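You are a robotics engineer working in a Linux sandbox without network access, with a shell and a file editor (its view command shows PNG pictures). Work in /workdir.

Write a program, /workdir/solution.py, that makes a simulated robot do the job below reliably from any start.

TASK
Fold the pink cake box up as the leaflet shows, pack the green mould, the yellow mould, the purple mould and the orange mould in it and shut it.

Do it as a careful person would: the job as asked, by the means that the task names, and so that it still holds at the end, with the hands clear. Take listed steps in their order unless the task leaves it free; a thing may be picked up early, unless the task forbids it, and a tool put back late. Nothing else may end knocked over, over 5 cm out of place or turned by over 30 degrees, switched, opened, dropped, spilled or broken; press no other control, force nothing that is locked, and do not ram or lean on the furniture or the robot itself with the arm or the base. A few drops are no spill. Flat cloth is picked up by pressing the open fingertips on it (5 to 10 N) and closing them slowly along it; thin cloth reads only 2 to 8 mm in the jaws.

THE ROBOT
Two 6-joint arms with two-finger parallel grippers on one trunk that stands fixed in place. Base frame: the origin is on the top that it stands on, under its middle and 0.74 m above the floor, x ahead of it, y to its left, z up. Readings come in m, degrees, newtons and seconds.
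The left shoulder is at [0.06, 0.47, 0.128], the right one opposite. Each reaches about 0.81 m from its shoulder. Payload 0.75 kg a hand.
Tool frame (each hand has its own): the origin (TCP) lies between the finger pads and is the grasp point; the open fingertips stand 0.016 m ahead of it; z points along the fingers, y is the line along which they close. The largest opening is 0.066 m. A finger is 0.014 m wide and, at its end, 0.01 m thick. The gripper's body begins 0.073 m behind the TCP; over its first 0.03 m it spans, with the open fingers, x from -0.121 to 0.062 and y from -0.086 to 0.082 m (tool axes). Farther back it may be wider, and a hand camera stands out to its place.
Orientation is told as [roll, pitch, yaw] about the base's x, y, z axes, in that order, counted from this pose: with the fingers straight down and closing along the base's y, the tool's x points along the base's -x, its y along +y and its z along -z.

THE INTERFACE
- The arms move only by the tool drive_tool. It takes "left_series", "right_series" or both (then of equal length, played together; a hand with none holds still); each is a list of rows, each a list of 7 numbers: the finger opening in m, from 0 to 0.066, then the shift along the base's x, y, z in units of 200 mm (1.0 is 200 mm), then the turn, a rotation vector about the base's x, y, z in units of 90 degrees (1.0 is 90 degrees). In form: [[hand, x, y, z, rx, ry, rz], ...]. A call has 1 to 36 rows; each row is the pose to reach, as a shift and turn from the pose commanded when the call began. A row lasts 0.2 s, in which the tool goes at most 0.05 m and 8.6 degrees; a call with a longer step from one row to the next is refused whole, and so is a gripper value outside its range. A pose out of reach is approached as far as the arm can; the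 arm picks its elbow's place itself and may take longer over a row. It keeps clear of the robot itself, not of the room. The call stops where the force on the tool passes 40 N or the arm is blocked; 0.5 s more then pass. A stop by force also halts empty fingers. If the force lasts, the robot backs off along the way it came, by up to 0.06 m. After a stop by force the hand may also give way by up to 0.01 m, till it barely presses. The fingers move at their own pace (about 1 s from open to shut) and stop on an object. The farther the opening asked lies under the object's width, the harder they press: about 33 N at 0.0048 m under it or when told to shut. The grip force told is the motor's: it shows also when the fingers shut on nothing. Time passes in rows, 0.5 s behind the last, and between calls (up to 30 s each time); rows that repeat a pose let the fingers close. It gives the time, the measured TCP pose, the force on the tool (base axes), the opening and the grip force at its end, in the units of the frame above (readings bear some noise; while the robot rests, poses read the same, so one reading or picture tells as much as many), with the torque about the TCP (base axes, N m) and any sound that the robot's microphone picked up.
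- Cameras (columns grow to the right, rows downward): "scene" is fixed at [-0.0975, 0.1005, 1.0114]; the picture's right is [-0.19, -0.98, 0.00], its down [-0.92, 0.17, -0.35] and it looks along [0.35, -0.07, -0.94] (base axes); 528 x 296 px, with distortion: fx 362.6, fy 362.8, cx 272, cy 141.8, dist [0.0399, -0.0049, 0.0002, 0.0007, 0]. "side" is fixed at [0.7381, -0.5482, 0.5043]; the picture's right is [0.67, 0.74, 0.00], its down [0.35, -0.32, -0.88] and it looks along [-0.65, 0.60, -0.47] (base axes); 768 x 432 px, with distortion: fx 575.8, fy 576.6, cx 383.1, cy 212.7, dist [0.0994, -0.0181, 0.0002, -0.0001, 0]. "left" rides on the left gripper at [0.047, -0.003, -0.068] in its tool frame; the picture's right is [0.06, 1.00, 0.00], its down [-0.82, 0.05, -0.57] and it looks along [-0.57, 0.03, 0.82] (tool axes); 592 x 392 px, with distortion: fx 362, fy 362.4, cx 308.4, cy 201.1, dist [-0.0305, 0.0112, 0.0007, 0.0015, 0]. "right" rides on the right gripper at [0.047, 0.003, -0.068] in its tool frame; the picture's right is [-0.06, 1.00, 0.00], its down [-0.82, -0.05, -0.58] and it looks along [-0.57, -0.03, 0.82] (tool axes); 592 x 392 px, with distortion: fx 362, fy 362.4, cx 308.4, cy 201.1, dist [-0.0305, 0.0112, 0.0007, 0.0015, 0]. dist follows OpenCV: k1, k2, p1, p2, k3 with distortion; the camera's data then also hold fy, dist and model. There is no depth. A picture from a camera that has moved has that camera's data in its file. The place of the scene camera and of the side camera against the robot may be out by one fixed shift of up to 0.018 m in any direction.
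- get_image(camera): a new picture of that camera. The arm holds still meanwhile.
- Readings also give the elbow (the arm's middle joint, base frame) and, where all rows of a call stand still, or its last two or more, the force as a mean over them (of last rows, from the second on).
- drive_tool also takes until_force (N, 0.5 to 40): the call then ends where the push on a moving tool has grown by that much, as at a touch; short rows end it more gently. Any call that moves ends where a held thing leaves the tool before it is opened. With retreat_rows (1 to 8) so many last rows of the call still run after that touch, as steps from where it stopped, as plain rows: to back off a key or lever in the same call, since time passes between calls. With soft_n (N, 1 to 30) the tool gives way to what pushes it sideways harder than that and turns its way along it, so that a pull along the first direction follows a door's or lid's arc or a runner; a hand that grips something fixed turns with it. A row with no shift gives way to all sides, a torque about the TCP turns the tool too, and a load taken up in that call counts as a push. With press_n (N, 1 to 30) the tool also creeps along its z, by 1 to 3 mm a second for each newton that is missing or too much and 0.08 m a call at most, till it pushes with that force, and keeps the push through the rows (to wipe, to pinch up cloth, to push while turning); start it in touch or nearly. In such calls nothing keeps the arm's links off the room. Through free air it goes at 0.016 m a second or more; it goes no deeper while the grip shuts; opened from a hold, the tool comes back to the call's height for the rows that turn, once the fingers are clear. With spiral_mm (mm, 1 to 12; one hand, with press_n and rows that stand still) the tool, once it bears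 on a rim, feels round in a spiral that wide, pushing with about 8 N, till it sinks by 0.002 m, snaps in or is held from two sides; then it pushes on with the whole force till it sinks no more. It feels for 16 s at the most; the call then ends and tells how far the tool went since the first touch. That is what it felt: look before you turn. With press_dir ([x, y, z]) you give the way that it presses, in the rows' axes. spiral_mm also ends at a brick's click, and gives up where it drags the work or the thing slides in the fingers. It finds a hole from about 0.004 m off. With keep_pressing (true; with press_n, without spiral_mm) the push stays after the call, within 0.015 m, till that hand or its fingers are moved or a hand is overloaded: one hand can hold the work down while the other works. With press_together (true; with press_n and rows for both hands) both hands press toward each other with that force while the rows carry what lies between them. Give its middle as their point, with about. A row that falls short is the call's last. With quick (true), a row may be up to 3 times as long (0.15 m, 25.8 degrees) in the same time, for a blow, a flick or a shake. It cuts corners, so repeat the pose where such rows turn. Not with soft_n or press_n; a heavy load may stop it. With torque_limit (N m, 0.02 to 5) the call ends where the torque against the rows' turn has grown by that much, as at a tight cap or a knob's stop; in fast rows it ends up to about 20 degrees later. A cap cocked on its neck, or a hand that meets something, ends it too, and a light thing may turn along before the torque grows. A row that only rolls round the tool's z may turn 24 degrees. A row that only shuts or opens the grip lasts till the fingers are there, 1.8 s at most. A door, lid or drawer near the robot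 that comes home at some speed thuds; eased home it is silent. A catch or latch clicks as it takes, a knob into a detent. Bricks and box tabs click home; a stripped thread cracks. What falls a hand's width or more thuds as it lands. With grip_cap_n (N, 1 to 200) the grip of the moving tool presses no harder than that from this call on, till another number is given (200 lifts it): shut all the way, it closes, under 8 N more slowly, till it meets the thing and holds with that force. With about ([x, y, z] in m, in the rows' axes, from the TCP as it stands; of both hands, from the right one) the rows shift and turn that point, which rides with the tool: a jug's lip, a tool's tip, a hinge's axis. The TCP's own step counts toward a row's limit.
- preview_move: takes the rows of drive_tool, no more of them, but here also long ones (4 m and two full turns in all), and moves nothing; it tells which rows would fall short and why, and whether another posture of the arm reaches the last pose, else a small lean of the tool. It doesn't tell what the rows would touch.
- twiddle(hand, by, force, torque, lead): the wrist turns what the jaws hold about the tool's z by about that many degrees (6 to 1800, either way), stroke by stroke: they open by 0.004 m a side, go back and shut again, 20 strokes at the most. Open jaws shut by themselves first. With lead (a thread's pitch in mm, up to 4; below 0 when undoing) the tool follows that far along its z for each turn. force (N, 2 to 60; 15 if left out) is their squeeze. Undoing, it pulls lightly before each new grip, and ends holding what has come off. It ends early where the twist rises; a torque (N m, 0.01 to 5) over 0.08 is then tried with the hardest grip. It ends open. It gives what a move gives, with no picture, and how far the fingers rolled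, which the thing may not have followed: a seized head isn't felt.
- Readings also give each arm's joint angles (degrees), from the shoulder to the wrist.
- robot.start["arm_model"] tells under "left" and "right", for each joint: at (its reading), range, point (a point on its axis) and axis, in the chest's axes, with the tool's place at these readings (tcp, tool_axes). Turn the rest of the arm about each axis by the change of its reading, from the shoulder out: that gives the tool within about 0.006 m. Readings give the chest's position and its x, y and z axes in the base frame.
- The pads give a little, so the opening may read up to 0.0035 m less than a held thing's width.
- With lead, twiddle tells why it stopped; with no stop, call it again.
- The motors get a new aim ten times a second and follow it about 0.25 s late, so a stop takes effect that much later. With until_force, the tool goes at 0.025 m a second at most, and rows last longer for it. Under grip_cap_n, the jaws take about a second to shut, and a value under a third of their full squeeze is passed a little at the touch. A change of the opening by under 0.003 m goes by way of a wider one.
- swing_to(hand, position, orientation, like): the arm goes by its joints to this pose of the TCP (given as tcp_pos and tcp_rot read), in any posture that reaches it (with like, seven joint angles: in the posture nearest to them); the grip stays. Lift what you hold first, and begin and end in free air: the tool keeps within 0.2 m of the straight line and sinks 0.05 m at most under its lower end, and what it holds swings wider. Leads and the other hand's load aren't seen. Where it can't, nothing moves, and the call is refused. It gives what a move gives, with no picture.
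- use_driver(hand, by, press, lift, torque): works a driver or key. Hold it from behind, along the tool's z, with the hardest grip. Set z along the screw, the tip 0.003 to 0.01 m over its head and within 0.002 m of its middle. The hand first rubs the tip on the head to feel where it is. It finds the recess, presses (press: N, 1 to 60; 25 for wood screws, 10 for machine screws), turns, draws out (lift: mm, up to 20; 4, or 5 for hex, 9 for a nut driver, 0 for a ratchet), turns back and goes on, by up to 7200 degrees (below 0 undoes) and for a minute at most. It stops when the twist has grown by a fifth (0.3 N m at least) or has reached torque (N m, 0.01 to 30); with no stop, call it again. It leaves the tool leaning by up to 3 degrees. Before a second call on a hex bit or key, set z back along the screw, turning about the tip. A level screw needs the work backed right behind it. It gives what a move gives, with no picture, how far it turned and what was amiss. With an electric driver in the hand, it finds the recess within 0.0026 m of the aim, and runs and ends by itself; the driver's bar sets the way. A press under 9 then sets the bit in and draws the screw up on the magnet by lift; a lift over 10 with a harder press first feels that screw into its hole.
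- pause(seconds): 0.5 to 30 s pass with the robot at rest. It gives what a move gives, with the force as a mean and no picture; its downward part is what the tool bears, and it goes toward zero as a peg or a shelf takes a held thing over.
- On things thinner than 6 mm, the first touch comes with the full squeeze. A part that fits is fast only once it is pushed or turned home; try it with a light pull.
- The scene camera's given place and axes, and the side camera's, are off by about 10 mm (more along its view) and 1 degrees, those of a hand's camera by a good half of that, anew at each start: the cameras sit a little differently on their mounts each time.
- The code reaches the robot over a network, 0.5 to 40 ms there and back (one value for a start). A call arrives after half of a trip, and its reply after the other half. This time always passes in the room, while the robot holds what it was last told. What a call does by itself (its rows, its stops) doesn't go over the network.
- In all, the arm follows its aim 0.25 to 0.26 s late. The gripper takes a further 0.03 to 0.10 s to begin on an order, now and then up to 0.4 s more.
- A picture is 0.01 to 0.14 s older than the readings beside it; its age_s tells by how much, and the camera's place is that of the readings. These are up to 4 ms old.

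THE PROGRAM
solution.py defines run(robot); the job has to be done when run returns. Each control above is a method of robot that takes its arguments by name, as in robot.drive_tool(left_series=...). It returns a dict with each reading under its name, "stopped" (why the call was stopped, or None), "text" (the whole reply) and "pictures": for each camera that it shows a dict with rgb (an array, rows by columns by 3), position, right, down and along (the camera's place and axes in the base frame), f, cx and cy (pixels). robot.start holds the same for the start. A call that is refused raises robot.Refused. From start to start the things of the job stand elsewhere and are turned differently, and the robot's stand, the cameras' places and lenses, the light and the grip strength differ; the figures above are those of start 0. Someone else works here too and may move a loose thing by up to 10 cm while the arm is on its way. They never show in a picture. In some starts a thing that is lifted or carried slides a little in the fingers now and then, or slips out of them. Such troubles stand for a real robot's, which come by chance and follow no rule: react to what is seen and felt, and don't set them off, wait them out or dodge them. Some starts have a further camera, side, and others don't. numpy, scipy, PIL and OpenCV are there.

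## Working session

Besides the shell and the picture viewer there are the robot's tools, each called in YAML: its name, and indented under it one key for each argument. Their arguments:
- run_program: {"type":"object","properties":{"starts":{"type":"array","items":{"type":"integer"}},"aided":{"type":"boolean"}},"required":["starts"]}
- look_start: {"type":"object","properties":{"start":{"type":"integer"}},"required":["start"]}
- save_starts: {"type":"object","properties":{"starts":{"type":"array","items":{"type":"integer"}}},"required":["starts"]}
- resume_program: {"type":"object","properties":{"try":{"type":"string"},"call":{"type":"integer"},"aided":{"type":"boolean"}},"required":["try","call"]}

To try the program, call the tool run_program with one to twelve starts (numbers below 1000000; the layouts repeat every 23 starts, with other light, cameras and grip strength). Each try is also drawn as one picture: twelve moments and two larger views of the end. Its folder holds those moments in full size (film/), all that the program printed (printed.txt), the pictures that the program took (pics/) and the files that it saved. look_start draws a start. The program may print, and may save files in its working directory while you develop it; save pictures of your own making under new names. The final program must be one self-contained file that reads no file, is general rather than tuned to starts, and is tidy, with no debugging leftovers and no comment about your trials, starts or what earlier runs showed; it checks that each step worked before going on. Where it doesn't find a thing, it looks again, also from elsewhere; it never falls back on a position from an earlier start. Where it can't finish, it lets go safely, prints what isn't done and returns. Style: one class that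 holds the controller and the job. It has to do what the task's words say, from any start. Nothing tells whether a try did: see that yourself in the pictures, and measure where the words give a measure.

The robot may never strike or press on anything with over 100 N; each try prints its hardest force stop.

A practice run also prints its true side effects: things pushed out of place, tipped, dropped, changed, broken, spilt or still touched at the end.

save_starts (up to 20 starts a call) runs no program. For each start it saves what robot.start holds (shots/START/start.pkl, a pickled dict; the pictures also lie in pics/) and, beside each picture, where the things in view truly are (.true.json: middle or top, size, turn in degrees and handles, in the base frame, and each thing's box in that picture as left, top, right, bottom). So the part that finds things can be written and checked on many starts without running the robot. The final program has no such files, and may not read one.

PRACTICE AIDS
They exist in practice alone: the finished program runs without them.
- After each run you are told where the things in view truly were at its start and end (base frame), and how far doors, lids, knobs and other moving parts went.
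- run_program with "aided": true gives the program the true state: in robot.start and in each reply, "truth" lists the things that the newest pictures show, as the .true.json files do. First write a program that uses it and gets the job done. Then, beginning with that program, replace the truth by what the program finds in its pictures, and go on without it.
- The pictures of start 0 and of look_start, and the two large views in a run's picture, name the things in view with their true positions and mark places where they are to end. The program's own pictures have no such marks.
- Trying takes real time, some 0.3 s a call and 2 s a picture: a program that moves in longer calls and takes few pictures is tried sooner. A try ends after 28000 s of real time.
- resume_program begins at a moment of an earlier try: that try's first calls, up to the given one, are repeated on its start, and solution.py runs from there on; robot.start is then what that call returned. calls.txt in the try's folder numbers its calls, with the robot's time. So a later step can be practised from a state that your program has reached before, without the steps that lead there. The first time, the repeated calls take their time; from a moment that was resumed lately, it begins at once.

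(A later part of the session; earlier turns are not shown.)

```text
truly, at the start (base frame, m): pink cake box middle [0.183, -0.108, 0.002], turned 117.0 degrees; mould middle [0.136, 0.221, 0.02], turned 3.0 degrees; pink cake box inside top [0.179, -0.11, 0.003], turned 117.0 degrees; mould middle [0.22, 0.225, 0.02], turned 10.0 degrees; mould middle [0.132, 0.305, 0.02], turned 17.0 degrees; mould middle [0.215, 0.309, 0.02], turned 24.0 degrees; pink cake box front wall middle [0.256, -0.071, 0.002], turned to -0.0 degrees (shut 90.0, open 0.0); pink cake box right front ear middle [0.196, 0.043, 0.002], turned to -0.0 degrees (shut 90.0, open 0.0); pink cake box right outer wall middle [0.12, 0.013, 0.002], turned to -0.0 degrees (shut 90.0, open 0.0); pink cake box right wall top middle [0.106, 0.041, 0.002], turned to 0.0 degrees (shut 90.0, open 0.0); pink cake box left front ear middle [0.314, -0.185, 0.002], turned to -0.0 degrees (shut 90.0, open 0.0); pink cake box right inner wall middle [0.092, 0.068, 0.002], turned to 0.0 degrees (shut 90.0, open 0.0); pink cake box back wall middle [0.11, -0.146, 0.002], turned to -0.0 degrees (shut 90.0, open 0.0); pink cake box right back ear middle [0.052, -0.031, 0.002], turned to 0.0 degrees (shut 90.0, open 0.0); pink cake box left outer wall middle [0.246, -0.229, 0.002], turned to -0.0 degrees (shut 90.0, open 0.0); small white board middle [0.176, 0.265, 0.005], turned 3.0 degrees
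truly, at the end (base frame, m): pink cake box middle [0.264, 0.021, 0.002], turned 90.0 degrees; mould middle [0.246, -0.041, 0.013], turned -7.0 degrees; pink cake box inside top [0.26, 0.021, 0.003], turned 90.0 degrees; mould middle [0.251, 0.003, 0.013], turned 13.0 degrees; mould middle [0.251, 0.046, 0.013], turned 76.0 degrees; mould middle [0.25, 0.091, 0.013], turned 27.0 degrees; small white board middle [0.175, 0.265, 0.005], turned 3.0 degrees; pink cake box right wall top middle [0.263, 0.126, 0.058], turned to 85.8 degrees (shut 90.0, open 0.0); pink cake box right front ear middle [0.294, 0.127, 0.029], turned to 89.5 degrees (shut 90.0, open 0.0); pink cake box right outer wall middle [0.263, 0.13, 0.03], turned to 89.6 degrees (shut 90.0, open 0.0); pink cake box right inner wall middle [0.263, 0.123, 0.031], turned to 94.3 degrees (shut 90.0, open 0.0); pink cake box right lid wing middle [0.262, 0.118, 0.035], turned to 91.1 degrees (shut 90.0, open 0.0); pink cake box right back ear middle [0.233, 0.126, 0.028], turned to 89.5 degrees (shut 90.0, open 0.0); pink cake box left wall top middle [0.264, -0.084, 0.058], turned to 85.8 degrees (shut 90.0, open 0.0); pink cake box left front ear middle [0.296, -0.084, 0.029], turned to 89.5 degrees (shut 90.0, open 0.0); pink cake box left outer wall middle [0.264, -0.087, 0.03], turned to 89.5 degrees (shut 90.0, open 0.0)
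truly, parts that move: pink cake box front wall turns from 90 (shut) to 0 (open) degrees: -0 at the start, -0 to 147.9 on the way, 88.2 at the end; pink cake box right front ear turns from 90 (shut) to 0 (open) degrees: -0 at the start, -27.8 to 153.9 on the way, 89.5 at the end; pink cake box right outer wall turns from 90 (shut) to 0 (open) degrees: -0 at the start, -0 to 90.6 on the way, 89.6 at the end; pink cake box right wall top turns from 90 (shut) to 0 (open) degrees: 0 at the start, 0 to 99.2 on the way, 85.8 at the end; pink cake box left front ear turns from 90 (shut) to 0 (open) degrees: -0 at the start, -27.8 to 158.7 on the way, 89.5 at the end; pink cake box right inner wall turns from 90 (shut) to 0 (open) degrees: 0 at the start, 0 to 112.1 on the way, 94.3 at the end; pink cake box back wall turns from 90 (shut) to 0 (open) degrees: -0 at the start, -0.2 to 154.5 on the way, 91.4 at the end; pink cake box right back ear turns from 90 (shut) to 0 (open) degrees: 0 at the start, -52.3 to 144.2 on the way, 89.5 at the end
The box is packed and shut.;

start 50: the program ran to its end; ended at 1061 s after 419 calls; force stops 0; side effects: none; picture: runs/077_start50/film.png
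truly, at the start (base frame, m): pink cake box middle [0.21, -0.105, 0.002], turned 67.0 degrees; mould middle [0.106, 0.249, 0.02], turned -68.0 degrees; pink cake box inside top [0.206, -0.104, 0.003], turned 67.0 degrees; mould middle [0.137, 0.171, 0.02], turned -61.0 degrees; mould middle [0.184, 0.28, 0.02], turned -54.0 degrees; mould middle [0.215, 0.202, 0.02], turned -47.0 degrees; pink cake box left front ear middle [0.234, -0.255, 0.002], turned to -0.0 degrees (shut 90.0, open 0.0); small white board middle [0.16, 0.226, 0.005], turned -68.0 degrees; pink cake box left inner wall middle [0.132, -0.288, 0.002], turned to 0.0 degrees (shut 90.0, open 0.0); pink cake box left wall top middle [0.144, -0.26, 0.002], turned to 0.0 degrees (shut 90.0, open 0.0); pink cake box left outer wall middle [0.157, -0.231, 0.002], turned to -0.0 degrees (shut 90.0, open 0.0); pink cake box right inner wall middle [0.288, 0.077, 0.002], turned to 0.0 degrees (shut 90.0, open 0.0); pink cake box front wall middle [0.285, -0.137, 0.002], turned to -0.0 degrees (shut 90.0, open 0.0); pink cake box right wall top middle [0.276, 0.049, 0.002], turned to 0.0 degrees (shut 90.0, open 0.0); pink cake box right outer wall middle [0.264, 0.02, 0.002], turned to -0.0 degrees (shut 90.0, open 0.0); pink cake box right back ear middle [0.186, 0.045, 0.002], turned to 0.0 degrees (shut 90.0, open 0.0)
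truly, at the end (base frame, m): pink cake box middle [0.27, 0.025, 0.002], turned 90.0 degrees; mould middle [0.26, -0.037, 0.013], turned -41.0 degrees; pink cake box inside top [0.266, 0.025, 0.003], turned 90.0 degrees; mould middle [0.255, 0.007, 0.013], turned -156.0 degrees; mould middle [0.258, 0.051, 0.013], turned -56.0 degrees; mould middle [0.259, 0.096, 0.013], turned -76.0 degrees; pink cake box right wall top middle [0.271, 0.131, 0.058], turned to 83.5 degrees (shut 90.0, open 0.0); small white board middle [0.158, 0.229, 0.005], turned -67.0 degrees; pink cake box right front ear middle [0.302, 0.13, 0.029], turned to 89.5 degrees (shut 90.0, open 0.0); pink cake box right outer wall middle [0.271, 0.134, 0.03], turned to 89.5 degrees (shut 90.0, open 0.0); pink cake box right inner wall middle [0.271, 0.127, 0.031], turned to 95.7 degrees (shut 90.0, open 0.0); pink cake box right lid wing middle [0.27, 0.122, 0.035], turned to 92.3 degrees (shut 90.0, open 0.0); pink cake box right back ear middle [0.241, 0.131, 0.028], turned to 89.5 degrees (shut 90.0, open 0.0); pink cake box left wall top middle [0.27, -0.08, 0.058], turned to 84.8 degrees (shut 90.0, open 0.0); pink cake box left front ear middle [0.301, -0.08, 0.029], turned to 89.5 degrees (shut 90.0, open 0.0); pink cake box left outer wall middle [0.27, -0.083, 0.03], turned to 89.5 degrees (shut 90.0, open 0.0)
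truly, parts that move: pink cake box left front ear turns from 90 (shut) to 0 (open) degrees: -0 at the start, -26.3 to 160.5 on the way, 89.5 at the end; pink cake box left inner wall turns from 90 (shut) to 0 (open) degrees: 0 at the start, 0 to 111 on the way, 94.5 at the end; pink cake box left wall top turns from 90 (shut) to 0 (open) degrees: 0 at the start, 0 to 98.2 on the way, 84.8 at the end; pink cake box left outer wall turns from 90 (shut) to 0 (open) degrees: -0 at the start, -0.1 to 90.6 on the way, 89.5 at the end; pink cake box right inner wall turns from 90 (shut) to 0 (open) degrees: 0 at the start, 0 to 112.4 on the way, 95.7 at the end; pink cake box front wall turns from 90 (shut) to 0 (open) degrees: -0 at the start, -0 to 147.4 on the way, 88.4 at the end; pink cake box right wall top turns from 90 (shut) to 0 (open) degrees: 0 at the start, 0 to 98.4 on the way, 83.5 at the end; pink cake box right outer wall turns from 90 (shut) to 0 (open) degrees: -0 at the start, -0 to 90.5 on the way, 89.5 at the end
The box is packed and shut.;

start 53: the program ran to its end; ended at 1049 s after 419 calls; force stops 0; side effects: none; picture: runs/077_start53/film.png
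truly, at the start (base frame, m): pink cake box middle [0.22, -0.085, 0.002], turned 117.0 degrees; mould middle [0.264, 0.313, 0.02], turned 45.0 degrees; pink cake box inside top [0.216, -0.087, 0.003], turned 117.0 degrees; mould middle [0.323, 0.372, 0.02], turned 52.0 degrees; mould middle [0.205, 0.373, 0.02], turned 59.0 degrees; mould middle [0.264, 0.432, 0.02], turned 66.0 degrees; pink cake box front wall middle [0.293, -0.049, 0.002], turned to -0.0 degrees (shut 90.0, open 0.0); pink cake box right front ear middle [0.234, 0.066, 0.002], turned to -0.0 degrees (shut 90.0, open 0.0); pink cake box right outer wall middle [0.158, 0.037, 0.002], turned to -0.0 degrees (shut 90.0, open 0.0); pink cake box right wall top middle [0.144, 0.065, 0.002], turned to 0.0 degrees (shut 90.0, open 0.0); pink cake box right inner wall middle [0.13, 0.092, 0.002], turned to 0.0 degrees (shut 90.0, open 0.0); pink cake box left front ear middle [0.349, -0.164, 0.002], turned to -0.0 degrees (shut 90.0, open 0.0); pink cake box back wall middle [0.146, -0.122, 0.002], turned to -0.0 degrees (shut 90.0, open 0.0); pink cake box right back ear middle [0.09, -0.007, 0.002], turned to 0.0 degrees (shut 90.0, open 0.0); pink cake box left outer wall middle [0.281, -0.207, 0.002], turned to -0.0 degrees (shut 90.0, open 0.0); pink cake box left wall top middle [0.295, -0.235, 0.002], turned to 0.0 degrees (shut 90.0, open 0.0)
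truly, at the end (base frame, m): pink cake box middle [0.269, 0.025, 0.002], turned 89.0 degrees; mould middle [0.253, -0.039, 0.013], turned 64.0 degrees; pink cake box inside top [0.265, 0.025, 0.003], turned 89.0 degrees; mould middle [0.253, 0.006, 0.013], turned 51.0 degrees; mould middle [0.257, 0.05, 0.013], turned 60.0 degrees; mould middle [0.256, 0.096, 0.013], turned 73.0 degrees; small white board middle [0.264, 0.373, 0.005], turned 45.0 degrees; pink cake box right wall top middle [0.271, 0.13, 0.058], turned to 85.2 degrees (shut 90.0, open 0.0); pink cake box right front ear middle [0.302, 0.129, 0.029], turned to 89.5 degrees (shut 90.0, open 0.0); pink cake box right outer wall middle [0.271, 0.133, 0.03], turned to 89.5 degrees (shut 90.0, open 0.0); pink cake box right inner wall middle [0.271, 0.126, 0.031], turned to 94.0 degrees (shut 90.0, open 0.0); pink cake box right lid wing middle [0.271, 0.121, 0.035], turned to 91.1 degrees (shut 90.0, open 0.0); pink cake box right back ear middle [0.241, 0.13, 0.028], turned to 89.5 degrees (shut 90.0, open 0.0); pink cake box left wall top middle [0.267, -0.081, 0.058], turned to 85.1 degrees (shut 90.0, open 0.0); pink cake box left front ear middle [0.298, -0.081, 0.029], turned to 89.5 degrees (shut 90.0, open 0.0); pink cake box left outer wall middle [0.267, -0.084, 0.03], turned to 89.5 degrees (shut 90.0, open 0.0)
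truly, parts that move: pink cake box front wall turns from 90 (shut) to 0 (open) degrees: -0 at the start, -0 to 147.7 on the way, 88 at the end; pink cake box right front ear turns from 90 (shut) to 0 (open) degrees: -0 at the start, -27.2 to 152.9 on the way, 89.5 at the end; pink cake box right outer wall turns from 90 (shut) to 0 (open) degrees: -0 at the start, -0 to 90.5 on the way, 89.5 at the end; pink cake box right wall top turns from 90 (shut) to 0 (open) degrees: 0 at the start, 0 to 99.2 on the way, 85.2 at the end; pink cake box right inner wall turns from 90 (shut) to 0 (open) degrees: 0 at the start, 0 to 111.6 on the way, 94 at the end; pink cake box left front ear turns from 90 (shut) to 0 (open) degrees: -0 at the start, -27.2 to 157.8 on the way, 89.5 at the end; pink cake box back wall turns from 90 (shut) to 0 (open) degrees: -0 at the start, -0.2 to 154.1 on the way, 91.4 at the end; pink cake box right back ear turns from 90 (shut) to 0 (open) degrees: 0 at the start, -50.9 to 145.5 on the way, 89.5 at the end
The box is packed and shut.;

start 56: the program ran to its end; ended at 1128 s after 473 calls; force stops 0; side effects: none; picture: runs/077_start56/film.png
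truly, at the start (base frame, m): pink cake box middle [0.185, -0.127, 0.002], turned 64.0 degrees; mould middle [0.166, 0.24, 0.02], turned 72.0 degrees; pink cake box inside top [0.181, -0.126, 0.003], turned 64.0 degrees; mould middle [0.192, 0.32, 0.02], turned 79.0 degrees; mould middle [0.086, 0.266, 0.02], turned 86.0 degrees; mould middle [0.112, 0.346, 0.02], turned 93.0 degrees; pink cake box right wall top middle [0.258, 0.024, 0.002], turned to 0.0 degrees (shut 90.0, open 0.0); pink cake box right outer wall middle [0.244, -0.004, 0.002], turned to -0.0 degrees (shut 90.0, open 0.0); pink cake box right inner wall middle [0.271, 0.052, 0.002], turned to 0.0 degrees (shut 90.0, open 0.0); pink cake box right front ear middle [0.313, -0.046, 0.002], turned to -0.0 degrees (shut 90.0, open 0.0); pink cake box right back ear middle [0.168, 0.024, 0.002], turned to 0.0 degrees (shut 90.0, open 0.0); pink cake box front wall middle [0.259, -0.163, 0.002], turned to -0.0 degrees (shut 90.0, open 0.0); pink cake box back wall middle [0.111, -0.092, 0.002], turned to -0.0 degrees (shut 90.0, open 0.0); pink cake box right lid wing middle [0.089, 0.049, 0.002], turned to 0.0 degrees (shut 90.0, open 0.0); pink cake box lid middle [0.038, -0.057, 0.002], turned to -0.0 degrees (shut 90.0, open 0.0); small white board middle [0.139, 0.293, 0.005], turned 72.0 degrees
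truly, at the end (base frame, m): pink cake box middle [0.269, 0.019, 0.002], turned 90.0 degrees; mould middle [0.245, -0.051, 0.013], turned 63.0 degrees; pink cake box inside top [0.265, 0.019, 0.003], turned 90.0 degrees; mould middle [0.249, -0.003, 0.013], turned 73.0 degrees; mould middle [0.249, 0.043, 0.013], turned 121.0 degrees; mould middle [0.247, 0.091, 0.013], turned 155.0 degrees; small white board middle [0.139, 0.293, 0.005], turned 72.0 degrees; pink cake box right wall top middle [0.269, 0.124, 0.058], turned to 84.2 degrees (shut 90.0, open 0.0); pink cake box right front ear middle [0.301, 0.124, 0.029], turned to 89.4 degrees (shut 90.0, open 0.0); pink cake box right outer wall middle [0.269, 0.128, 0.03], turned to 89.5 degrees (shut 90.0, open 0.0); pink cake box right lid wing middle [0.27, 0.116, 0.039], turned to 90.4 degrees (shut 90.0, open 0.0); pink cake box right inner wall middle [0.269, 0.121, 0.031], turned to 95.3 degrees (shut 90.0, open 0.0); pink cake box right back ear middle [0.24, 0.124, 0.028], turned to 89.5 degrees (shut 90.0, open 0.0); pink cake box left wall top middle [0.268, -0.086, 0.058], turned to 85.1 degrees (shut 90.0, open 0.0); pink cake box left front ear middle [0.3, -0.086, 0.029], turned to 89.4 degrees (shut 90.0, open 0.0); pink cake box left outer wall middle [0.268, -0.089, 0.03], turned to 89.5 degrees (shut 90.0, open 0.0)
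truly, parts that move: pink cake box right wall top turns from 90 (shut) to 0 (open) degrees: 0 at the start, 0 to 99 on the way, 84.2 at the end; pink cake box right outer wall turns from 90 (shut) to 0 (open) degrees: -0 at the start, -0 to 90.6 on the way, 89.5 at the end; pink cake box right inner wall turns from 90 (shut) to 0 (open) degrees: 0 at the start, 0 to 112.2 on the way, 95.3 at the end; pink cake box right front ear turns from 90 (shut) to 0 (open) degrees: -0 at the start, -27.4 to 157.5 on the way, 89.4 at the end; pink cake box right back ear turns from 90 (shut) to 0 (open) degrees: 0 at the start, -58.8 to 145.1 on the way, 89.5 at the end; pink cake box front wall turns from 90 (shut) to 0 (open) degrees: -0 at the start, -0 to 147.7 on the way, 87.2 at the end; pink cake box back wall turns from 90 (shut) to 0 (open) degrees: -0 at the start, -0.5 to 156.4 on the way, 91.4 at the end; pink cake box right lid wing turns from 90 (shut) to 0 (open) degrees: 0 at the start, 0 to 157.4 on the way, 90.4 at the end
The box is packed and shut.;

start 59: the program ran to its end; ended at 1245 s after 499 calls; force stops 0; side effects: none; picture: runs/077_start59/film.png
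truly, at the start (base frame, m): pink cake box middle [0.189, -0.049, 0.002], turned 67.0 degrees; mould middle [0.214, 0.351, 0.02], turned -142.0 degrees; pink cake box inside top [0.185, -0.047, 0.003], turned 67.0 degrees; mould middle [0.148, 0.299, 0.02], turned -135.0 degrees; mould middle [0.266, 0.285, 0.02], turned -128.0 degrees; mould middle [0.2, 0.233, 0.02], turned -121.0 degrees; small white board middle [0.207, 0.292, 0.005], turned -142.0 degrees; pink cake box left front ear middle [0.212, -0.199, 0.002], turned to -0.0 degrees (shut 90.0, open 0.0); pink cake box left inner wall middle [0.11, -0.231, 0.002], turned to 0.0 degrees (shut 90.0, open 0.0); pink cake box left wall top middle [0.122, -0.203, 0.002], turned to 0.0 degrees (shut 90.0, open 0.0); pink cake box right inner wall middle [0.268, 0.133, 0.002], turned to 0.0 degrees (shut 90.0, open 0.0); pink cake box left outer wall middle [0.134, -0.174, 0.002], turned to -0.0 degrees (shut 90.0, open 0.0)
truly, at the end (base frame, m): pink cake box middle [0.265, 0.024, 0.002], turned 90.0 degrees; mould middle [0.243, -0.045, 0.013], turned -155.0 degrees; pink cake box inside top [0.261, 0.024, 0.003], turned 90.0 degrees; mould middle [0.249, 0.004, 0.013], turned -135.0 degrees; mould middle [0.255, 0.05, 0.013], turned -130.0 degrees; mould middle [0.252, 0.096, 0.013], turned -115.0 degrees; small white board middle [0.207, 0.292, 0.005], turned -142.0 degrees; pink cake box right wall top middle [0.265, 0.129, 0.058], turned to 86.3 degrees (shut 90.0, open 0.0); pink cake box right front ear middle [0.297, 0.129, 0.029], turned to 89.5 degrees (shut 90.0, open 0.0); pink cake box right outer wall middle [0.265, 0.132, 0.03], turned to 89.5 degrees (shut 90.0, open 0.0); pink cake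 box right lid wing middle [0.266, 0.121, 0.037], turned to 89.1 degrees (shut 90.0, open 0.0); pink cake box right inner wall middle [0.265, 0.125, 0.03], turned to 93.0 degrees (shut 90.0, open 0.0); pink cake box right back ear middle [0.236, 0.129, 0.028], turned to 89.5 degrees (shut 90.0, open 0.0); pink cake box left wall top middle [0.265, -0.081, 0.058], turned to 85.0 degrees (shut 90.0, open 0.0); pink cake box left front ear middle [0.296, -0.081, 0.029], turned to 89.5 degrees (shut 90.0, open 0.0); pink cake box left outer wall middle [0.265, -0.085, 0.03], turned to 89.5 degrees (shut 90.0, open 0.0)
truly, parts that move: pink cake box left front ear turns from 90 (shut) to 0 (open) degrees: -0 at the start, -24.8 to 156 on the way, 89.5 at the end; pink cake box left inner wall turns from 90 (shut) to 0 (open) degrees: 0 at the start, 0 to 110.7 on the way, 94.2 at the end; pink cake box left wall top turns from 90 (shut) to 0 (open) degrees: 0 at the start, 0 to 98.7 on the way, 85 at the end; pink cake box right inner wall turns from 90 (shut) to 0 (open) degrees: 0 at the start, 0 to 110.5 on the way, 93 at the end; pink cake box left outer wall turns from 90 (shut) to 0 (open) degrees: -0 at the start, -0 to 90.6 on the way, 89.5 at the end; pink cake box front wall turns from 90 (shut) to 0 (open) degrees: -0 at the start, -0 to 146.9 on the way, 88.3 at the end; pink cake box left back ear turns from 90 (shut) to 0 (open) degrees: 0 at the start, -35.9 to 144.5 on the way, 89.5 at the end; pink cake box right wall top turns from 90 (shut) to 0 (open) degrees: 0 at the start, 0 to 98.5 on the way, 86.3 at the end
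Trouble with getting the orange mould packed: the orange mould is no longer where it was; The box is packed and shut.;

start 61: the program ran to its end; ended at 1031 s after 410 calls; force stops 0; side effects: none; picture: runs/077_start61/film.png
truly, at the start (base frame, m): pink cake box middle [0.245, -0.081, 0.002], turned 79.0 degrees; mould middle [0.057, 0.333, 0.02], turned -99.0 degrees; pink cake box inside top [0.241, -0.08, 0.003], turned 79.0 degrees; mould middle [0.044, 0.25, 0.02], turned -92.0 degrees; mould middle [0.14, 0.32, 0.02], turned -85.0 degrees; mould middle [0.127, 0.237, 0.02], turned -78.0 degrees; pink cake box right outer wall middle [0.271, 0.053, 0.002], turned to -0.0 degrees (shut 90.0, open 0.0); pink cake box right front ear middle [0.349, 0.029, 0.002], turned to -0.0 degrees (shut 90.0, open 0.0); pink cake box right wall top middle [0.277, 0.084, 0.002], turned to 0.0 degrees (shut 90.0, open 0.0); pink cake box front wall middle [0.325, -0.097, 0.002], turned to -0.0 degrees (shut 90.0, open 0.0); pink cake box right inner wall middle [0.283, 0.114, 0.002], turned to 0.0 degrees (shut 90.0, open 0.0); pink cake box right back ear middle [0.19, 0.061, 0.002], turned to 0.0 degrees (shut 90.0, open 0.0); pink cake box back wall middle [0.164, -0.065, 0.002], turned to -0.0 degrees (shut 90.0, open 0.0); pink cake box right lid wing middle [0.107, 0.066, 0.002], turned to 0.0 degrees (shut 90.0, open 0.0); pink cake box lid middle [0.085, -0.05, 0.002], turned to -0.0 degrees (shut 90.0, open 0.0); pink cake box left front ear middle [0.299, -0.223, 0.002], turned to -0.0 degrees (shut 90.0, open 0.0)
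truly, at the end (base frame, m): pink cake box middle [0.273, 0.019, 0.002], turned 89.0 degrees; mould middle [0.252, -0.042, 0.013], turned -12.0 degrees; pink cake box inside top [0.269, 0.019, 0.003], turned 89.0 degrees; mould middle [0.257, 0.002, 0.013], turned -40.0 degrees; mould middle [0.262, 0.045, 0.013], turned -54.0 degrees; mould middle [0.263, 0.092, 0.013], turned -84.0 degrees; pink cake box right wall top middle [0.274, 0.124, 0.058], turned to 81.4 degrees (shut 90.0, open 0.0); pink cake box right front ear middle [0.305, 0.123, 0.029], turned to 89.5 degrees (shut 90.0, open 0.0); pink cake box right outer wall middle [0.274, 0.127, 0.03], turned to 89.6 degrees (shut 90.0, open 0.0); pink cake box right inner wall middle [0.274, 0.12, 0.031], turned to 97.8 degrees (shut 90.0, open 0.0); pink cake box right lid wing middle [0.273, 0.116, 0.035], turned to 89.8 degrees (shut 90.0, open 0.0); pink cake box right back ear middle [0.244, 0.124, 0.028], turned to 89.5 degrees (shut 90.0, open 0.0); small white board middle [0.091, 0.285, 0.005], turned -99.0 degrees; pink cake box left wall top middle [0.272, -0.087, 0.058], turned to 84.8 degrees (shut 90.0, open 0.0); pink cake box left front ear middle [0.303, -0.087, 0.029], turned to 89.5 degrees (shut 90.0, open 0.0); pink cake box left outer wall middle [0.272, -0.09, 0.03], turned to 89.5 degrees (shut 90.0, open 0.0)
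truly, parts that move: pink cake box right outer wall turns from 90 (shut) to 0 (open) degrees: -0 at the start, -0 to 90.5 on the way, 89.6 at the end; pink cake box right front ear turns from 90 (shut) to 0 (open) degrees: -0 at the start, -26.7 to 155.8 on the way, 89.5 at the end; pink cake box right wall top turns from 90 (shut) to 0 (open) degrees: 0 at the start, 0 to 98.2 on the way, 81.4 at the end; pink cake box front wall turns from 90 (shut) to 0 (open) degrees: -0 at the start, -0 to 147.5 on the way, 88.5 at the end; pink cake box right inner wall turns from 90 (shut) to 0 (open) degrees: 0 at the start, 0 to 112 on the way, 97.8 at the end; pink cake box right back ear turns from 90 (shut) to 0 (open) degrees: 0 at the start, -51.4 to 143.6 on the way, 89.5 at the end; pink cake box back wall turns from 90 (shut) to 0 (open) degrees: -0 at the start, -0.2 to 154.2 on the way, 91.4 at the end; pink cake box right lid wing turns from 90 (shut) to 0 (open) degrees: 0 at the start, 0 to 158.8 on the way, 89.8 at the end
The box is packed and shut.;

start 62: the program ran to its end; ended at 1088 s after 431 calls; force stops 0; side effects: none; picture: runs/077_start62/film.png
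truly, at the start (base frame, m): pink cake box middle [0.166, -0.018, 0.002], turned 71.0 degrees; mould middle [0.0, 0.26, 0.02], turned -27.0 degrees; pink cake box inside top [0.163, -0.016, 0.003], turned 71.0 degrees; mould middle [0.074, 0.221, 0.02], turned -20.0 degrees; mould middle [0.039, 0.334, 0.02], turned -13.0 degrees; mould middle [0.113, 0.296, 0.02], turned -6.0 degrees; pink cake box right inner wall middle [0.231, 0.17, 0.002], turned to 0.0 degrees (shut 90.0, open 0.0); pink cake box right wall top middle [0.221, 0.141, 0.002], turned to 0.0 degrees (shut 90.0, open 0.0); small white board middle [0.057, 0.278, 0.005], turned -27.0 degrees; pink cake box right outer wall middle [0.211, 0.111, 0.002], turned to -0.0 degrees (shut 90.0, open 0.0); pink cake box left front ear middle [0.201, -0.165, 0.002], turned to -0.0 degrees (shut 90.0, open 0.0); pink cake box right back ear middle [0.132, 0.13, 0.002], turned to 0.0 degrees (shut 90.0, open 0.0); pink cake box right front ear middle [0.285, 0.077, 0.002], turned to -0.0 degrees (shut 90.0, open 0.0); pink cake box left inner wall middle [0.102, -0.205, 0.002], turned to 0.0 degrees (shut 90.0, open 0.0); pink cake box right lid wing middle [0.051, 0.147, 0.002], turned to 0.0 degrees (shut 90.0, open 0.0)
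truly, at the end (base frame, m): pink cake box middle [0.264, 0.021, 0.002], turned 89.0 degrees; mould middle [0.245, -0.042, 0.013], turned 58.0 degrees; pink cake box inside top [0.26, 0.021, 0.003], turned 89.0 degrees; mould middle [0.255, 0.002, 0.013], turned -27.0 degrees; mould middle [0.261, 0.046, 0.013], turned 72.0 degrees; mould middle [0.263, 0.092, 0.013], turned 25.0 degrees; pink cake box right wall top middle [0.266, 0.126, 0.058], turned to 84.8 degrees (shut 90.0, open 0.0); pink cake box right front ear middle [0.297, 0.126, 0.029], turned to 89.5 degrees (shut 90.0, open 0.0); pink cake box right outer wall middle [0.266, 0.13, 0.03], turned to 89.5 degrees (shut 90.0, open 0.0); pink cake box right inner wall middle [0.266, 0.123, 0.031], turned to 94.4 degrees (shut 90.0, open 0.0); pink cake box right lid wing middle [0.266, 0.117, 0.035], turned to 94.1 degrees (shut 90.0, open 0.0); pink cake box right back ear middle [0.236, 0.127, 0.028], turned to 89.5 degrees (shut 90.0, open 0.0); pink cake box left wall top middle [0.262, -0.084, 0.058], turned to 84.9 degrees (shut 90.0, open 0.0); small white board middle [0.055, 0.278, 0.005], turned -27.0 degrees; pink cake box left front ear middle [0.293, -0.085, 0.029], turned to 89.5 degrees (shut 90.0, open 0.0); pink cake box left outer wall middle [0.262, -0.087, 0.03], turned to 89.5 degrees (shut 90.0, open 0.0)
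truly, parts that move: pink cake box right inner wall turns from 90 (shut) to 0 (open) degrees: 0 at the start, 0 to 110.8 on the way, 94.4 at the end; pink cake box right wall top turns from 90 (shut) to 0 (open) degrees: 0 at the start, 0 to 99 on the way, 84.8 at the end; pink cake box right outer wall turns from 90 (shut) to 0 (open) degrees: -0 at the start, -0 to 90.7 on the way, 89.5 at the end; pink cake box left front ear turns from 90 (shut) to 0 (open) degrees: -0 at the start, -27.4 to 155.4 on the way, 89.5 at the end; pink cake box right back ear turns from 90 (shut) to 0 (open) degrees: 0 at the start, -52.1 to 143.6 on the way, 89.5 at the end; pink cake box right front ear turns from 90 (shut) to 0 (open) degrees: -0 at the start, -27.4 to 157.3 on the way, 89.5 at the end; pink cake box left inner wall turns from 90 (shut) to 0 (open) degrees: 0 at the start, 0 to 110.6 on the way, 94.3 at the end; pink cake box right lid wing turns from 90 (shut) to 0 (open) degrees: 0 at the start, 0 to 158.1 on the way, 94.1 at the end
The box is packed and shut.;

start 63: the program ran to its end; ended at 1074 s after 424 calls; force stops 0; side effects: none; picture: runs/077_start63/film.png
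truly, at the start (base frame, m): pink cake box middle [0.242, -0.057, 0.002], turned 114.0 degrees; mould middle [0.198, 0.243, 0.02], turned -8.0 degrees; pink cake box inside top [0.239, -0.059, 0.003], turned 114.0 degrees; mould middle [0.281, 0.232, 0.02], turned -1.0 degrees; mould middle [0.209, 0.326, 0.02], turned 6.0 degrees; mould middle [0.292, 0.315, 0.02], turned 13.0 degrees; pink cake box left inner wall middle [0.323, -0.239, 0.002], turned to 0.0 degrees (shut 90.0, open 0.0); pink cake box left wall top middle [0.311, -0.211, 0.002], turned to 0.0 degrees (shut 90.0, open 0.0); small white board middle [0.245, 0.279, 0.005], turned -8.0 degrees; pink cake box left outer wall middle [0.298, -0.182, 0.002], turned to -0.0 degrees (shut 90.0, open 0.0); pink cake box left back ear middle [0.221, -0.207, 0.002], turned to 0.0 degrees (shut 90.0, open 0.0); pink cake box left front ear middle [0.368, -0.142, 0.002], turned to -0.0 degrees (shut 90.0, open 0.0); pink cake box left lid wing middle [0.141, -0.231, 0.002], turned to 0.0 degrees (shut 90.0, open 0.0)
truly, at the end (base frame, m): pink cake box middle [0.256, 0.022, 0.002], turned 89.0 degrees; mould middle [0.239, -0.045, 0.013], turned -33.0 degrees; pink cake box inside top [0.252, 0.022, 0.003], turned 89.0 degrees; mould middle [0.241, 0.0, 0.013], turned 0.0 degrees; mould middle [0.242, 0.047, 0.013], turned 15.0 degrees; mould middle [0.242, 0.089, 0.013], turned 15.0 degrees; small white board middle [0.245, 0.279, 0.005], turned -8.0 degrees; pink cake box right wall top middle [0.257, 0.128, 0.058], turned to 85.9 degrees (shut 90.0, open 0.0); pink cake box right front ear middle [0.288, 0.127, 0.029], turned to 89.5 degrees (shut 90.0, open 0.0); pink cake box right outer wall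 middle [0.257, 0.131, 0.03], turned to 89.5 degrees (shut 90.0, open 0.0); pink cake box right inner wall middle [0.257, 0.124, 0.031], turned to 94.0 degrees (shut 90.0, open 0.0); pink cake box right lid wing middle [0.256, 0.119, 0.035], turned to 90.3 degrees (shut 90.0, open 0.0); pink cake box right back ear middle [0.227, 0.128, 0.028], turned to 89.5 degrees (shut 90.0, open 0.0); pink cake box left wall top middle [0.255, -0.083, 0.058], turned to 84.1 degrees (shut 90.0, open 0.0); pink cake box left front ear middle [0.286, -0.083, 0.029], turned to 89.5 degrees (shut 90.0, open 0.0); pink cake box left outer wall middle [0.255, -0.086, 0.03], turned to 89.5 degrees (shut 90.0, open 0.0)
truly, parts that move: pink cake box left inner wall turns from 90 (shut) to 0 (open) degrees: 0 at the start, 0 to 112.3 on the way, 95.1 at the end; pink cake box left wall top turns from 90 (shut) to 0 (open) degrees: 0 at the start, 0 to 98.8 on the way, 84.1 at the end; pink cake box left outer wall turns from 90 (shut) to 0 (open) degrees: -0 at the start, -0 to 90.7 on the way, 89.5 at the end; pink cake box left back ear turns from 90 (shut) to 0 (open) degrees: 0 at the start, -36.2 to 143.6 on the way, 89.5 at the end; pink cake box left front ear turns from 90 (shut) to 0 (open) degrees: -0 at the start, -27.7 to 157.9 on the way, 89.5 at the end; pink cake box left lid wing turns from 90 (shut) to 0 (open) degrees: 0 at the start, 0 to 157.8 on the way, 90.9 at the end; pink cake box back wall turns from 90 (shut) to 0 (open) degrees: -0 at the start, -0.2 to 154.6 on the way, 91.4 at the end; pink cake box lid turns from 90 (shut) to 0 (open) degrees: -0 at the start, -7.5 to 91.2 on the way, 91.1 at the end
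Trouble with getting the purple mould packed: the purple mould is no longer where it was; The box is packed and shut.;

start 67: the program ran to its end; ended at 1048 s after 421 calls; force stops 0; side effects: none; picture: runs/077_start67/film.png
truly, at the start (base frame, m): pink cake box middle [0.194, -0.116, 0.002], turned 99.0 degrees; mould middle [0.068, 0.169, 0.02], turned 49.0 degrees; pink cake box inside top [0.191, -0.116, 0.003], turned 99.0 degrees; mould middle [0.122, 0.233, 0.02], turned 56.0 degrees; mould middle [0.004, 0.224, 0.02], turned 63.0 degrees; mould middle [0.059, 0.287, 0.02], turned 70.0 degrees; pink cake box right front ear middle [0.254, 0.024, 0.002], turned to -0.0 degrees (shut 90.0, open 0.0); pink cake box front wall middle [0.275, -0.103, 0.002], turned to -0.0 degrees (shut 90.0, open 0.0); pink cake box right outer wall middle [0.173, 0.019, 0.002], turned to -0.0 degrees (shut 90.0, open 0.0); pink cake box right wall top middle [0.168, 0.05, 0.002], turned to 0.0 degrees (shut 90.0, open 0.0); pink cake box right inner wall middle [0.163, 0.08, 0.002], turned to 0.0 degrees (shut 90.0, open 0.0); pink cake box right back ear middle [0.094, -0.002, 0.002], turned to 0.0 degrees (shut 90.0, open 0.0); pink cake box back wall middle [0.113, -0.129, 0.002], turned to -0.0 degrees (shut 90.0, open 0.0); pink cake box left front ear middle [0.295, -0.23, 0.002], turned to -0.0 degrees (shut 90.0, open 0.0); pink cake box left outer wall middle [0.216, -0.251, 0.002], turned to -0.0 degrees (shut 90.0, open 0.0); pink cake box right lid wing middle [0.015, -0.026, 0.002], turned to 0.0 degrees (shut 90.0, open 0.0)
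truly, at the end (base frame, m): pink cake box middle [0.254, 0.026, 0.002], turned 90.0 degrees; mould middle [0.238, -0.039, 0.013], turned -11.0 degrees; pink cake box inside top [0.25, 0.026, 0.003], turned 90.0 degrees; mould middle [0.239, 0.007, 0.013], turned 57.0 degrees; mould middle [0.236, 0.051, 0.013], turned 62.0 degrees; mould middle [0.237, 0.097, 0.013], turned 104.0 degrees; pink cake box right wall top middle [0.253, 0.131, 0.058], turned to 82.9 degrees (shut 90.0, open 0.0); pink cake box right front ear middle [0.285, 0.131, 0.029], turned to 89.5 degrees (shut 90.0, open 0.0); pink cake box right outer wall middle [0.253, 0.134, 0.03], turned to 89.5 degrees (shut 90.0, open 0.0); pink cake box right inner wall middle [0.253, 0.127, 0.031], turned to 96.3 degrees (shut 90.0, open 0.0); pink cake box right lid wing middle [0.253, 0.123, 0.035], turned to 90.2 degrees (shut 90.0, open 0.0); pink cake box right back ear middle [0.224, 0.131, 0.028], turned to 89.5 degrees (shut 90.0, open 0.0); pink cake box left wall top middle [0.254, -0.079, 0.058], turned to 85.0 degrees (shut 90.0, open 0.0); pink cake box left front ear middle [0.285, -0.079, 0.029], turned to 89.5 degrees (shut 90.0, open 0.0); pink cake box left outer wall middle [0.254, -0.083, 0.03], turned to 89.5 degrees (shut 90.0, open 0.0); small white board middle [0.061, 0.227, 0.005], turned 49.0 degrees
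truly, parts that move: pink cake box right front ear turns from 90 (shut) to 0 (open) degrees: -0 at the start, -27.2 to 159.3 on the way, 89.5 at the end; pink cake box front wall turns from 90 (shut) to 0 (open) degrees: -0 at the start, -0 to 147.6 on the way, 88.1 at the end; pink cake box right outer wall turns from 90 (shut) to 0 (open) degrees: -0 at the start, -0 to 90.6 on the way, 89.5 at the end; pink cake box right wall top turns from 90 (shut) to 0 (open) degrees: 0 at the start, 0 to 98.2 on the way, 82.9 at the end; pink cake box right inner wall turns from 90 (shut) to 0 (open) degrees: 0 at the start, 0 to 112.6 on the way, 96.3 at the end; pink cake box right back ear turns from 90 (shut) to 0 (open) degrees: 0 at the start, -56.2 to 143.3 on the way, 89.5 at the end; pink cake box back wall turns from 90 (shut) to 0 (open) degrees: -0 at the start, -0.2 to 155.6 on the way, 91.4 at the end; pink cake box left front ear turns from 90 (shut) to 0 (open) degrees: -0 at the start, -27.2 to 157.6 on the way, 89.5 at the end
The box is packed and shut.;
```

```bash
cd /workdir; ls runs | tail -15; for n in 56 59 0 12; do echo "=== $n"; sed -n '/^lid_shut/,$p' runs/077_start$n/log.txt | cut -c1-200 | head -120; done
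```

```text
075_start9
076_start14
076_start20
077_start0
077_start12
077_start2
077_start50
077_start53
077_start56
077_start59
077_start61
077_start62
077_start63
077_start67
077_start9
=== 56
lid_shut #377
  look33 0.88 t993 (267 22 -0) err[-3.1 -1.3  0.6] be+=84[90] be-=82[90]
    STOP #399 stopped in row 2 (left hand): the held thing left the tool; the commanded pose is now the  [array([ 4., -5.,  2.]), array([4., 2., 2.])]
    STOP #400 stopped (left hand): the held thing left the tool; the commanded pose is now the measured  [array([  7., -11.,   3.]), array([0., 0., 0.])]
    STOP #405 stopped in row 2 (left hand): the held thing left the tool; the commanded pose is now the  [array([-0., -1., -0.]), array([1., 0., 0.])]
  SHUT -0/69 x270t0 e-1,-0 | 0/80 x270t0 e-0,-1 | 10/103 x270t0 e-3,-2 | 17/118 x273t0 e-3,0 | 25/137 x279t0 e-0,1 | 35/132 x279t0 e0,1 | 30/130 x304t0 e1,-2 | 23/134 x319t3 e0,0 | 20/132 x325t0 e-1,2
  look34 0.87 t1045 (335 26 -3) err[-3.   1.9  0. ] back=93 lid=12 i+=100[95] be-=83[90]
lid_shut #423
    tight grab_side left (-1, 32, 14) margin 20@0 room 1@1
  look35 0.85 t1061 (273 23 0) err[-2.9  2.5  0.1] be+=84[90]
  look36 0.79 t1073 (271 20 0) err[-3.3 -1.5  0.2] be+=84[90] be-=84[90]
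    STOP #453 stopped in row 2 (left hand): the held thing left the tool; the commanded pose is now the  [array([-1.,  2.,  0.]), array([-8., -8., -7.])]
  SHUT 14/70 x274t0 e-1,-0 | 15/82 x274t0 e0,-2 | 24/116 x273t0 e1,-3 | 36/123 x274t0 e4,-1 | 48/122 x273t0 e4,-1 | 60/124 x273t0 e3,-2 | 71/106 x266t0 e1,-1 | 75/100 x267t0 e1,0 | 80/97 x267t0 e0,1 |
  look37 0.89 t1118 (264 21 0) err[-4.7  2.4  0.3] lid=90 tuck=90[92] be+=84[90]
The box is packed and shut.
=== 59
lid_shut #407
  look36 0.89 t1100 (266 22 -1) err[-1.1 -4.8 -0.7] be+=78[90] i+=102[93] i-=100[94]
    STOP #425 stopped in row 3 (left hand): the held thing left the tool; the commanded pose is now the  [array([  3., -10.,   5.]), array([ 0.,  0., -0.])]
  SHUT -0/67 x267t0 e-1,-0 | 0/78 x267t0 e-1,-1 | 10/103 x267t0 e-1,-1 | 12/128 x275t0 e-4,-1 | 21/137 x279t0 e-1,1 | 24/139 x286t0 e-3,3 | 31/128 x292t0 e-3,2 | 28/131 x303t0 e-5,6 | 21/130 x313t0 e-
  look37 0.83 t1159 (338 30 -9) err[-1.4 -4.3 -0.3] lid=10 tuck=78 be+=78[90] i+=102[93]
lid_shut #449
    tight grab_side left (1, 32, 14) margin 10@0 room 3@1
  look38 0.83 t1180 (277 22 0) err[-0.9 -2.9 -0.9] be+=78[90] i+=102[94]
  look39 0.85 t1191 (274 20 -0) err[-0.4 -4.4 -0.2] be+=78[90] i+=103[94] i-=100[94]
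    STOP #479 stopped in row 2 (left hand): the held thing left the tool; the commanded pose is now the  [array([-5.,  5.,  1.]), array([-1., -2., -1.])]
  SHUT 12/78 x274t0 e-1,0 | 14/88 x273t0 e0,-1 | 23/114 x273t0 e0,-2 | 33/128 x275t0 e2,0 | 44/122 x275t0 e2,1 | 59/128 x274t0 e2,-1 | 70/104 x264t0 e1,1 | 76/100 x265t0 e-1,0 | 81/97 x265t0 e-1,1 | 8
  look40 0.92 t1236 (263 21 -1) err[-2.2 -2.9 -0.5] lid=85 tuck=91 be+=78[90] i+=102[93] i-=100[94]
The box is packed and shut.
=== 0
lid_shut #391
  look34 0.95 t1045 (267 21 0) err[ 1.2 -0.5  0.1] top+=79[86] i+=100[95] be-=80[90] top-=80[86] i-=100[94]
  SHUT 0/68 x266t0 e0,-1 | 0/79 x266t0 e-1,-1 | 11/101 x266t0 e-2,-2 | 22/112 x266t0 e-0,1 | 33/124 x266t0 e1,-0 | 48/122 x265t0 e3,0 | 56/90 x265t0 e-1,1 | 67/76 x265t0 e-1,-1 | 73/71 x267t0 e1,1 | 7
  look35 0.92 t1088 (271 21 -1) err[0.5 0.9 0.4] back=93 lid=52 tuck=56 top+=79[86] i+=100[94] be-=81[90] top-=80[86] i-=100[94]
lid_shut #431
  SHUT 54/61 x271t0 e-0,1 | 62/97 x266t1 e11,2 | 69/92 x264t0 e14,-2 | 73/88 x264t0 e9,-3 | 78/76 x264t0 e5,-2 | 82/71 x266t0 e1,-2 | 84/62 x268t0 e-3,-2 | 86/51 x268t0 e-3,4
  look36 0.42 t1147 (324 -27 15) err[ 1.9  2.1 -0.2] lid=43[53] tuck=62[57] top+=79[85] top-=80[86] i-=100[94]
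  look37 0.37 t1147 (325 -23 15) err[ 2.6  6.1 -0.2] front=65[91] lid=46[53] tuck=57 o+=85[90] top+=78[85] o-=84[90] top-=80[86] i-=100[94]
  look38 0.40 t1147 (326 -26 15) err[ 3.5  2.9 -0.3] front=65[91] lid=46[53] o+=83[90] top+=78[85] top-=80[86] i-=100[94]
  look39 0.42 t1147 (324 -27 15) err[ 1.8  2.2 -0.2] front=91 lid=44[53] tuck=62[57] o+=90 top+=79[85] o-=90 top-=80[86] i-=100[94]
  look40 0.42 t1147 (324 -26 15) err[ 1.8  2.6 -0.3] lid=43[53] tuck=63[57] top+=79[85] top-=80[86] i-=100[94]
  look41 0.42 t1147 (324 -26 15) err[ 1.8  2.5 -0.3] lid=42[53] tuck=63[57] top+=79[85] top-=80[86] i-=100[94]
  look42 0.42 t1147 (324 -27 15) err[ 1.8  2.4 -0.2] lid=43[53] top+=79[85] top-=80[86] i-=100[94]
  look43 0.44 t1147 (324 -27 15) err[ 1.9  2.2 -0.3] lid=44[53] tuck=63[57] top+=79[85] top-=80[86] i-=100[94]
  look44 0.42 t1147 (324 -27 15) err[ 1.8  2.2 -0.2] lid=43[53] tuck=62[57] top+=79[85] top-=80[86] i-=100[94]
  look45 0.43 t1147 (324 -27 15) err[ 1.8  2.1 -0.3] lid=44[53] tuck=63[57] top+=79[85] top-=80[86] i-=100[94]
  look46 0.42 t1147 (323 -27 15) err[ 1.5  2.5 -0.2] lid=42[53] tuck=62[57] top+=79[85] top-=80[86] i-=100[94]
  look47 0.93 t1182 (324 -28 15) err[ 2.1  1.4 -0.1] lid=53 tuck=57 top+=79[85] top-=80[86] i-=100[94]
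lid_shut #464
    tight back_up right (-135, 35) margin 8@1 room 0@1
    tight shut left (50, -1) margin 12@1 room 19@8
  SHUT 54/60 x322t0 e1,1 | 64/98 x322t1 e12,2 | 69/94 x320t0 e15,-3 | 74/88 x321t0 e9,-4 | 78/78 x321t0 e6,-3 | 82/71 x321t0 e2,-2 | 84/66 x322t0 e-4,-2 | 86/52 x322t0 e-4,3
  look48 0.82 t1234 (329 -20 19) err[ 0.5  2.1 -0.4] top+=79[85] i+=100[94] top-=80[86] i-=100[94]
lid_shut #492
    tight back_up right (-135, 35) margin 2@1 room 0@1
    tight shut left (30, 1) margin 14@3 room 11@8
  SHUT 54/61 x329t0 e-2,-0 | 64/97 x327t1 e12,3 | 68/94 x326t0 e15,-2 | 73/90 x326t0 e11,-3 | 77/82 x326t0 e7,-2 | 81/71 x327t0 e3,-1 | 84/66 x328t0 e-4,-2 | 86/52 x328t0 e-3,3
  look49 0.86 t1286 (335 -15 19) err[-0.4  1.6  0.4] top+=79[85] i+=100[94] top-=80[86] i-=100[94]
Not done: the lid shut.
=== 12
lid_shut #372
  look34 0.94 t993 (194 44 -0) err[3.1 0.5 0.5] tilt1 be+=83[90] top+=80[86] i+=100[95]
  look35 0.89 t1005 (197 41 -0) err[ 2.7 -3.4  0.6] be+=81[90] top+=80[86] i+=100[94] be-=84[90] wing-=90 i-=99[93]
    tight shut left (50, 1) margin 39@0 room 5@0
  SHUT -0/68 x194t0 e-0,-0 | 0/79 x194t0 e0,-1 | 11/98 x194t0 e-0,1 | 17/121 x197t0 e-2,-1 | 31/127 x197t0 e3,1 | 45/120 x194t0 e4,1 | 52/95 x195t0 e-2,2 | 66/84 x196t0 e-1,-1 | 70/80 x197t0 e2,3 | 80
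  look36 0.84 t1050 (203 42 -2) err[ 1.8 -0.6  0.4] back=93 lid=51 tuck=58 be+=81[90] top+=80[86] i+=100[93]
lid_shut #416
  SHUT 55/64 x203t0 e-1,-1 | 63/96 x198t0 e14,2 | 71/91 x196t0 e15,-2 | 74/88 x196t0 e9,-3 | 77/80 x196t0 e5,-2 | 82/72 x196t0 e2,-1 | 84/65 x199t0 e-4,-1 | 86/53 x199t0 e-4,4
  look37 0.50 t1107 (224 20 9) err[1.  0.5 0.3] tuck=52[58] top+=80[86] i+=100[93] i-=99[93]
  look38 0.46 t1107 (224 20 9) err[1.2 0.5 0.4] o+=78[90] top+=92[86] i+=110[93] i-=104[93]
  look39 0.39 t1107 (223 21 -170) err[  -0.1    1.  -179. ] back=65[91] lid=88[53] tuck=93[58] be+=87 o+=90 top+=82[86] i+=100[93] be-=91 top-=98[86] i-=101[93]
  look40 0.51 t1107 (224 20 9) err[1.  0.5 0.3] back=93 lid=51[53] tuck=53[58] be+=81 top+=80[86] i+=100[93] be-=84 top-=87 i-=99[93]
  look41 0.52 t1107 (224 21 9) err[1.1 0.5 0.3] top+=80[86] i+=100[93] i-=99[93]
  look42 0.51 t1107 (224 20 9) err[1.  0.5 0.3] tuck=52[58] top+=80[86] i+=100[93] i-=99[93]
  look43 0.51 t1107 (224 20 9) err[1.1 0.4 0.3] tuck=52[58] top+=80[86] i+=100[93] i-=99[93]
  look44 0.51 t1107 (224 21 9) err[1.1 0.5 0.3] tuck=52[58] top+=80[86] i+=100[93] i-=99[93]
  look45 0.52 t1107 (224 20 9) err[1.1 0.5 0.3] top+=80[86] i+=100[93] i-=99[93]
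  look46 0.52 t1107 (224 20 9) err[1.1 0.4 0.3] top+=80[86] i+=100[93] i-=99[93]
  look47 0.52 t1107 (224 20 9) err[1.1 0.4 0.3] top+=80[86] i+=100[93] i-=99[93]
  look48 0.96 t1141 (226 20 9) err[3.5 0.2 0.2] front=91 tuck=58 top+=80[86] i+=100[93] i-=99[93]
lid_shut #449
    tight back_up right (-120, 15) margin 9@1 room 2@1
    tight shut left (50, 1) margin 41@3 room 11@8
  SHUT 55/64 x224t0 e0,-1 | 64/98 x221t0 e13,2 | 69/94 x220t0 e16,-1 | 72/90 x220t0 e10,-2 | 77/82 x220t0 e6,-2 | 81/72 x220t0 e2,-1 | 85/64 x221t0 e-4,-2 | 86/52 x221t0 e-4,4
  look49 0.71 t1190 (233 19 13) err[ 1.1  2.3 -0. ] top+=80[86] i+=100[93] i-=99[93]
  look50 0.72 t1190 (233 19 13) err[ 1.2  2.3 -0. ] wing+=89 top+=81[86] i+=100[93] wing-=102[92] top-=82[86] i-=111[93]
lid_shut #477
    tight back_up right (-135, 35) margin 17@1 room 0@1
    tight shut left (30, 1) margin 39@0 room 11@8
  SHUT 54/61 x232t0 e-1,0 | 61/104 x228t2 e10,2 | 67/109 x227t1 e10,-4 | 76/102 x227t0 e6,-5 | 76/102 x227t0 e1,-1 | 79/99 x228t0 e0,1 | 80/99 x228t0 e-3,4 | 91/88 x228t0 e-3,-2
  look51 0.85 t1245 (230 20 14) err[0.8 0.9 0. ] lid=85[91] tuck=90 top+=80[86] i+=100[94] wing-=92 top-=87 i-=99[93]
The box is packed and shut.
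```

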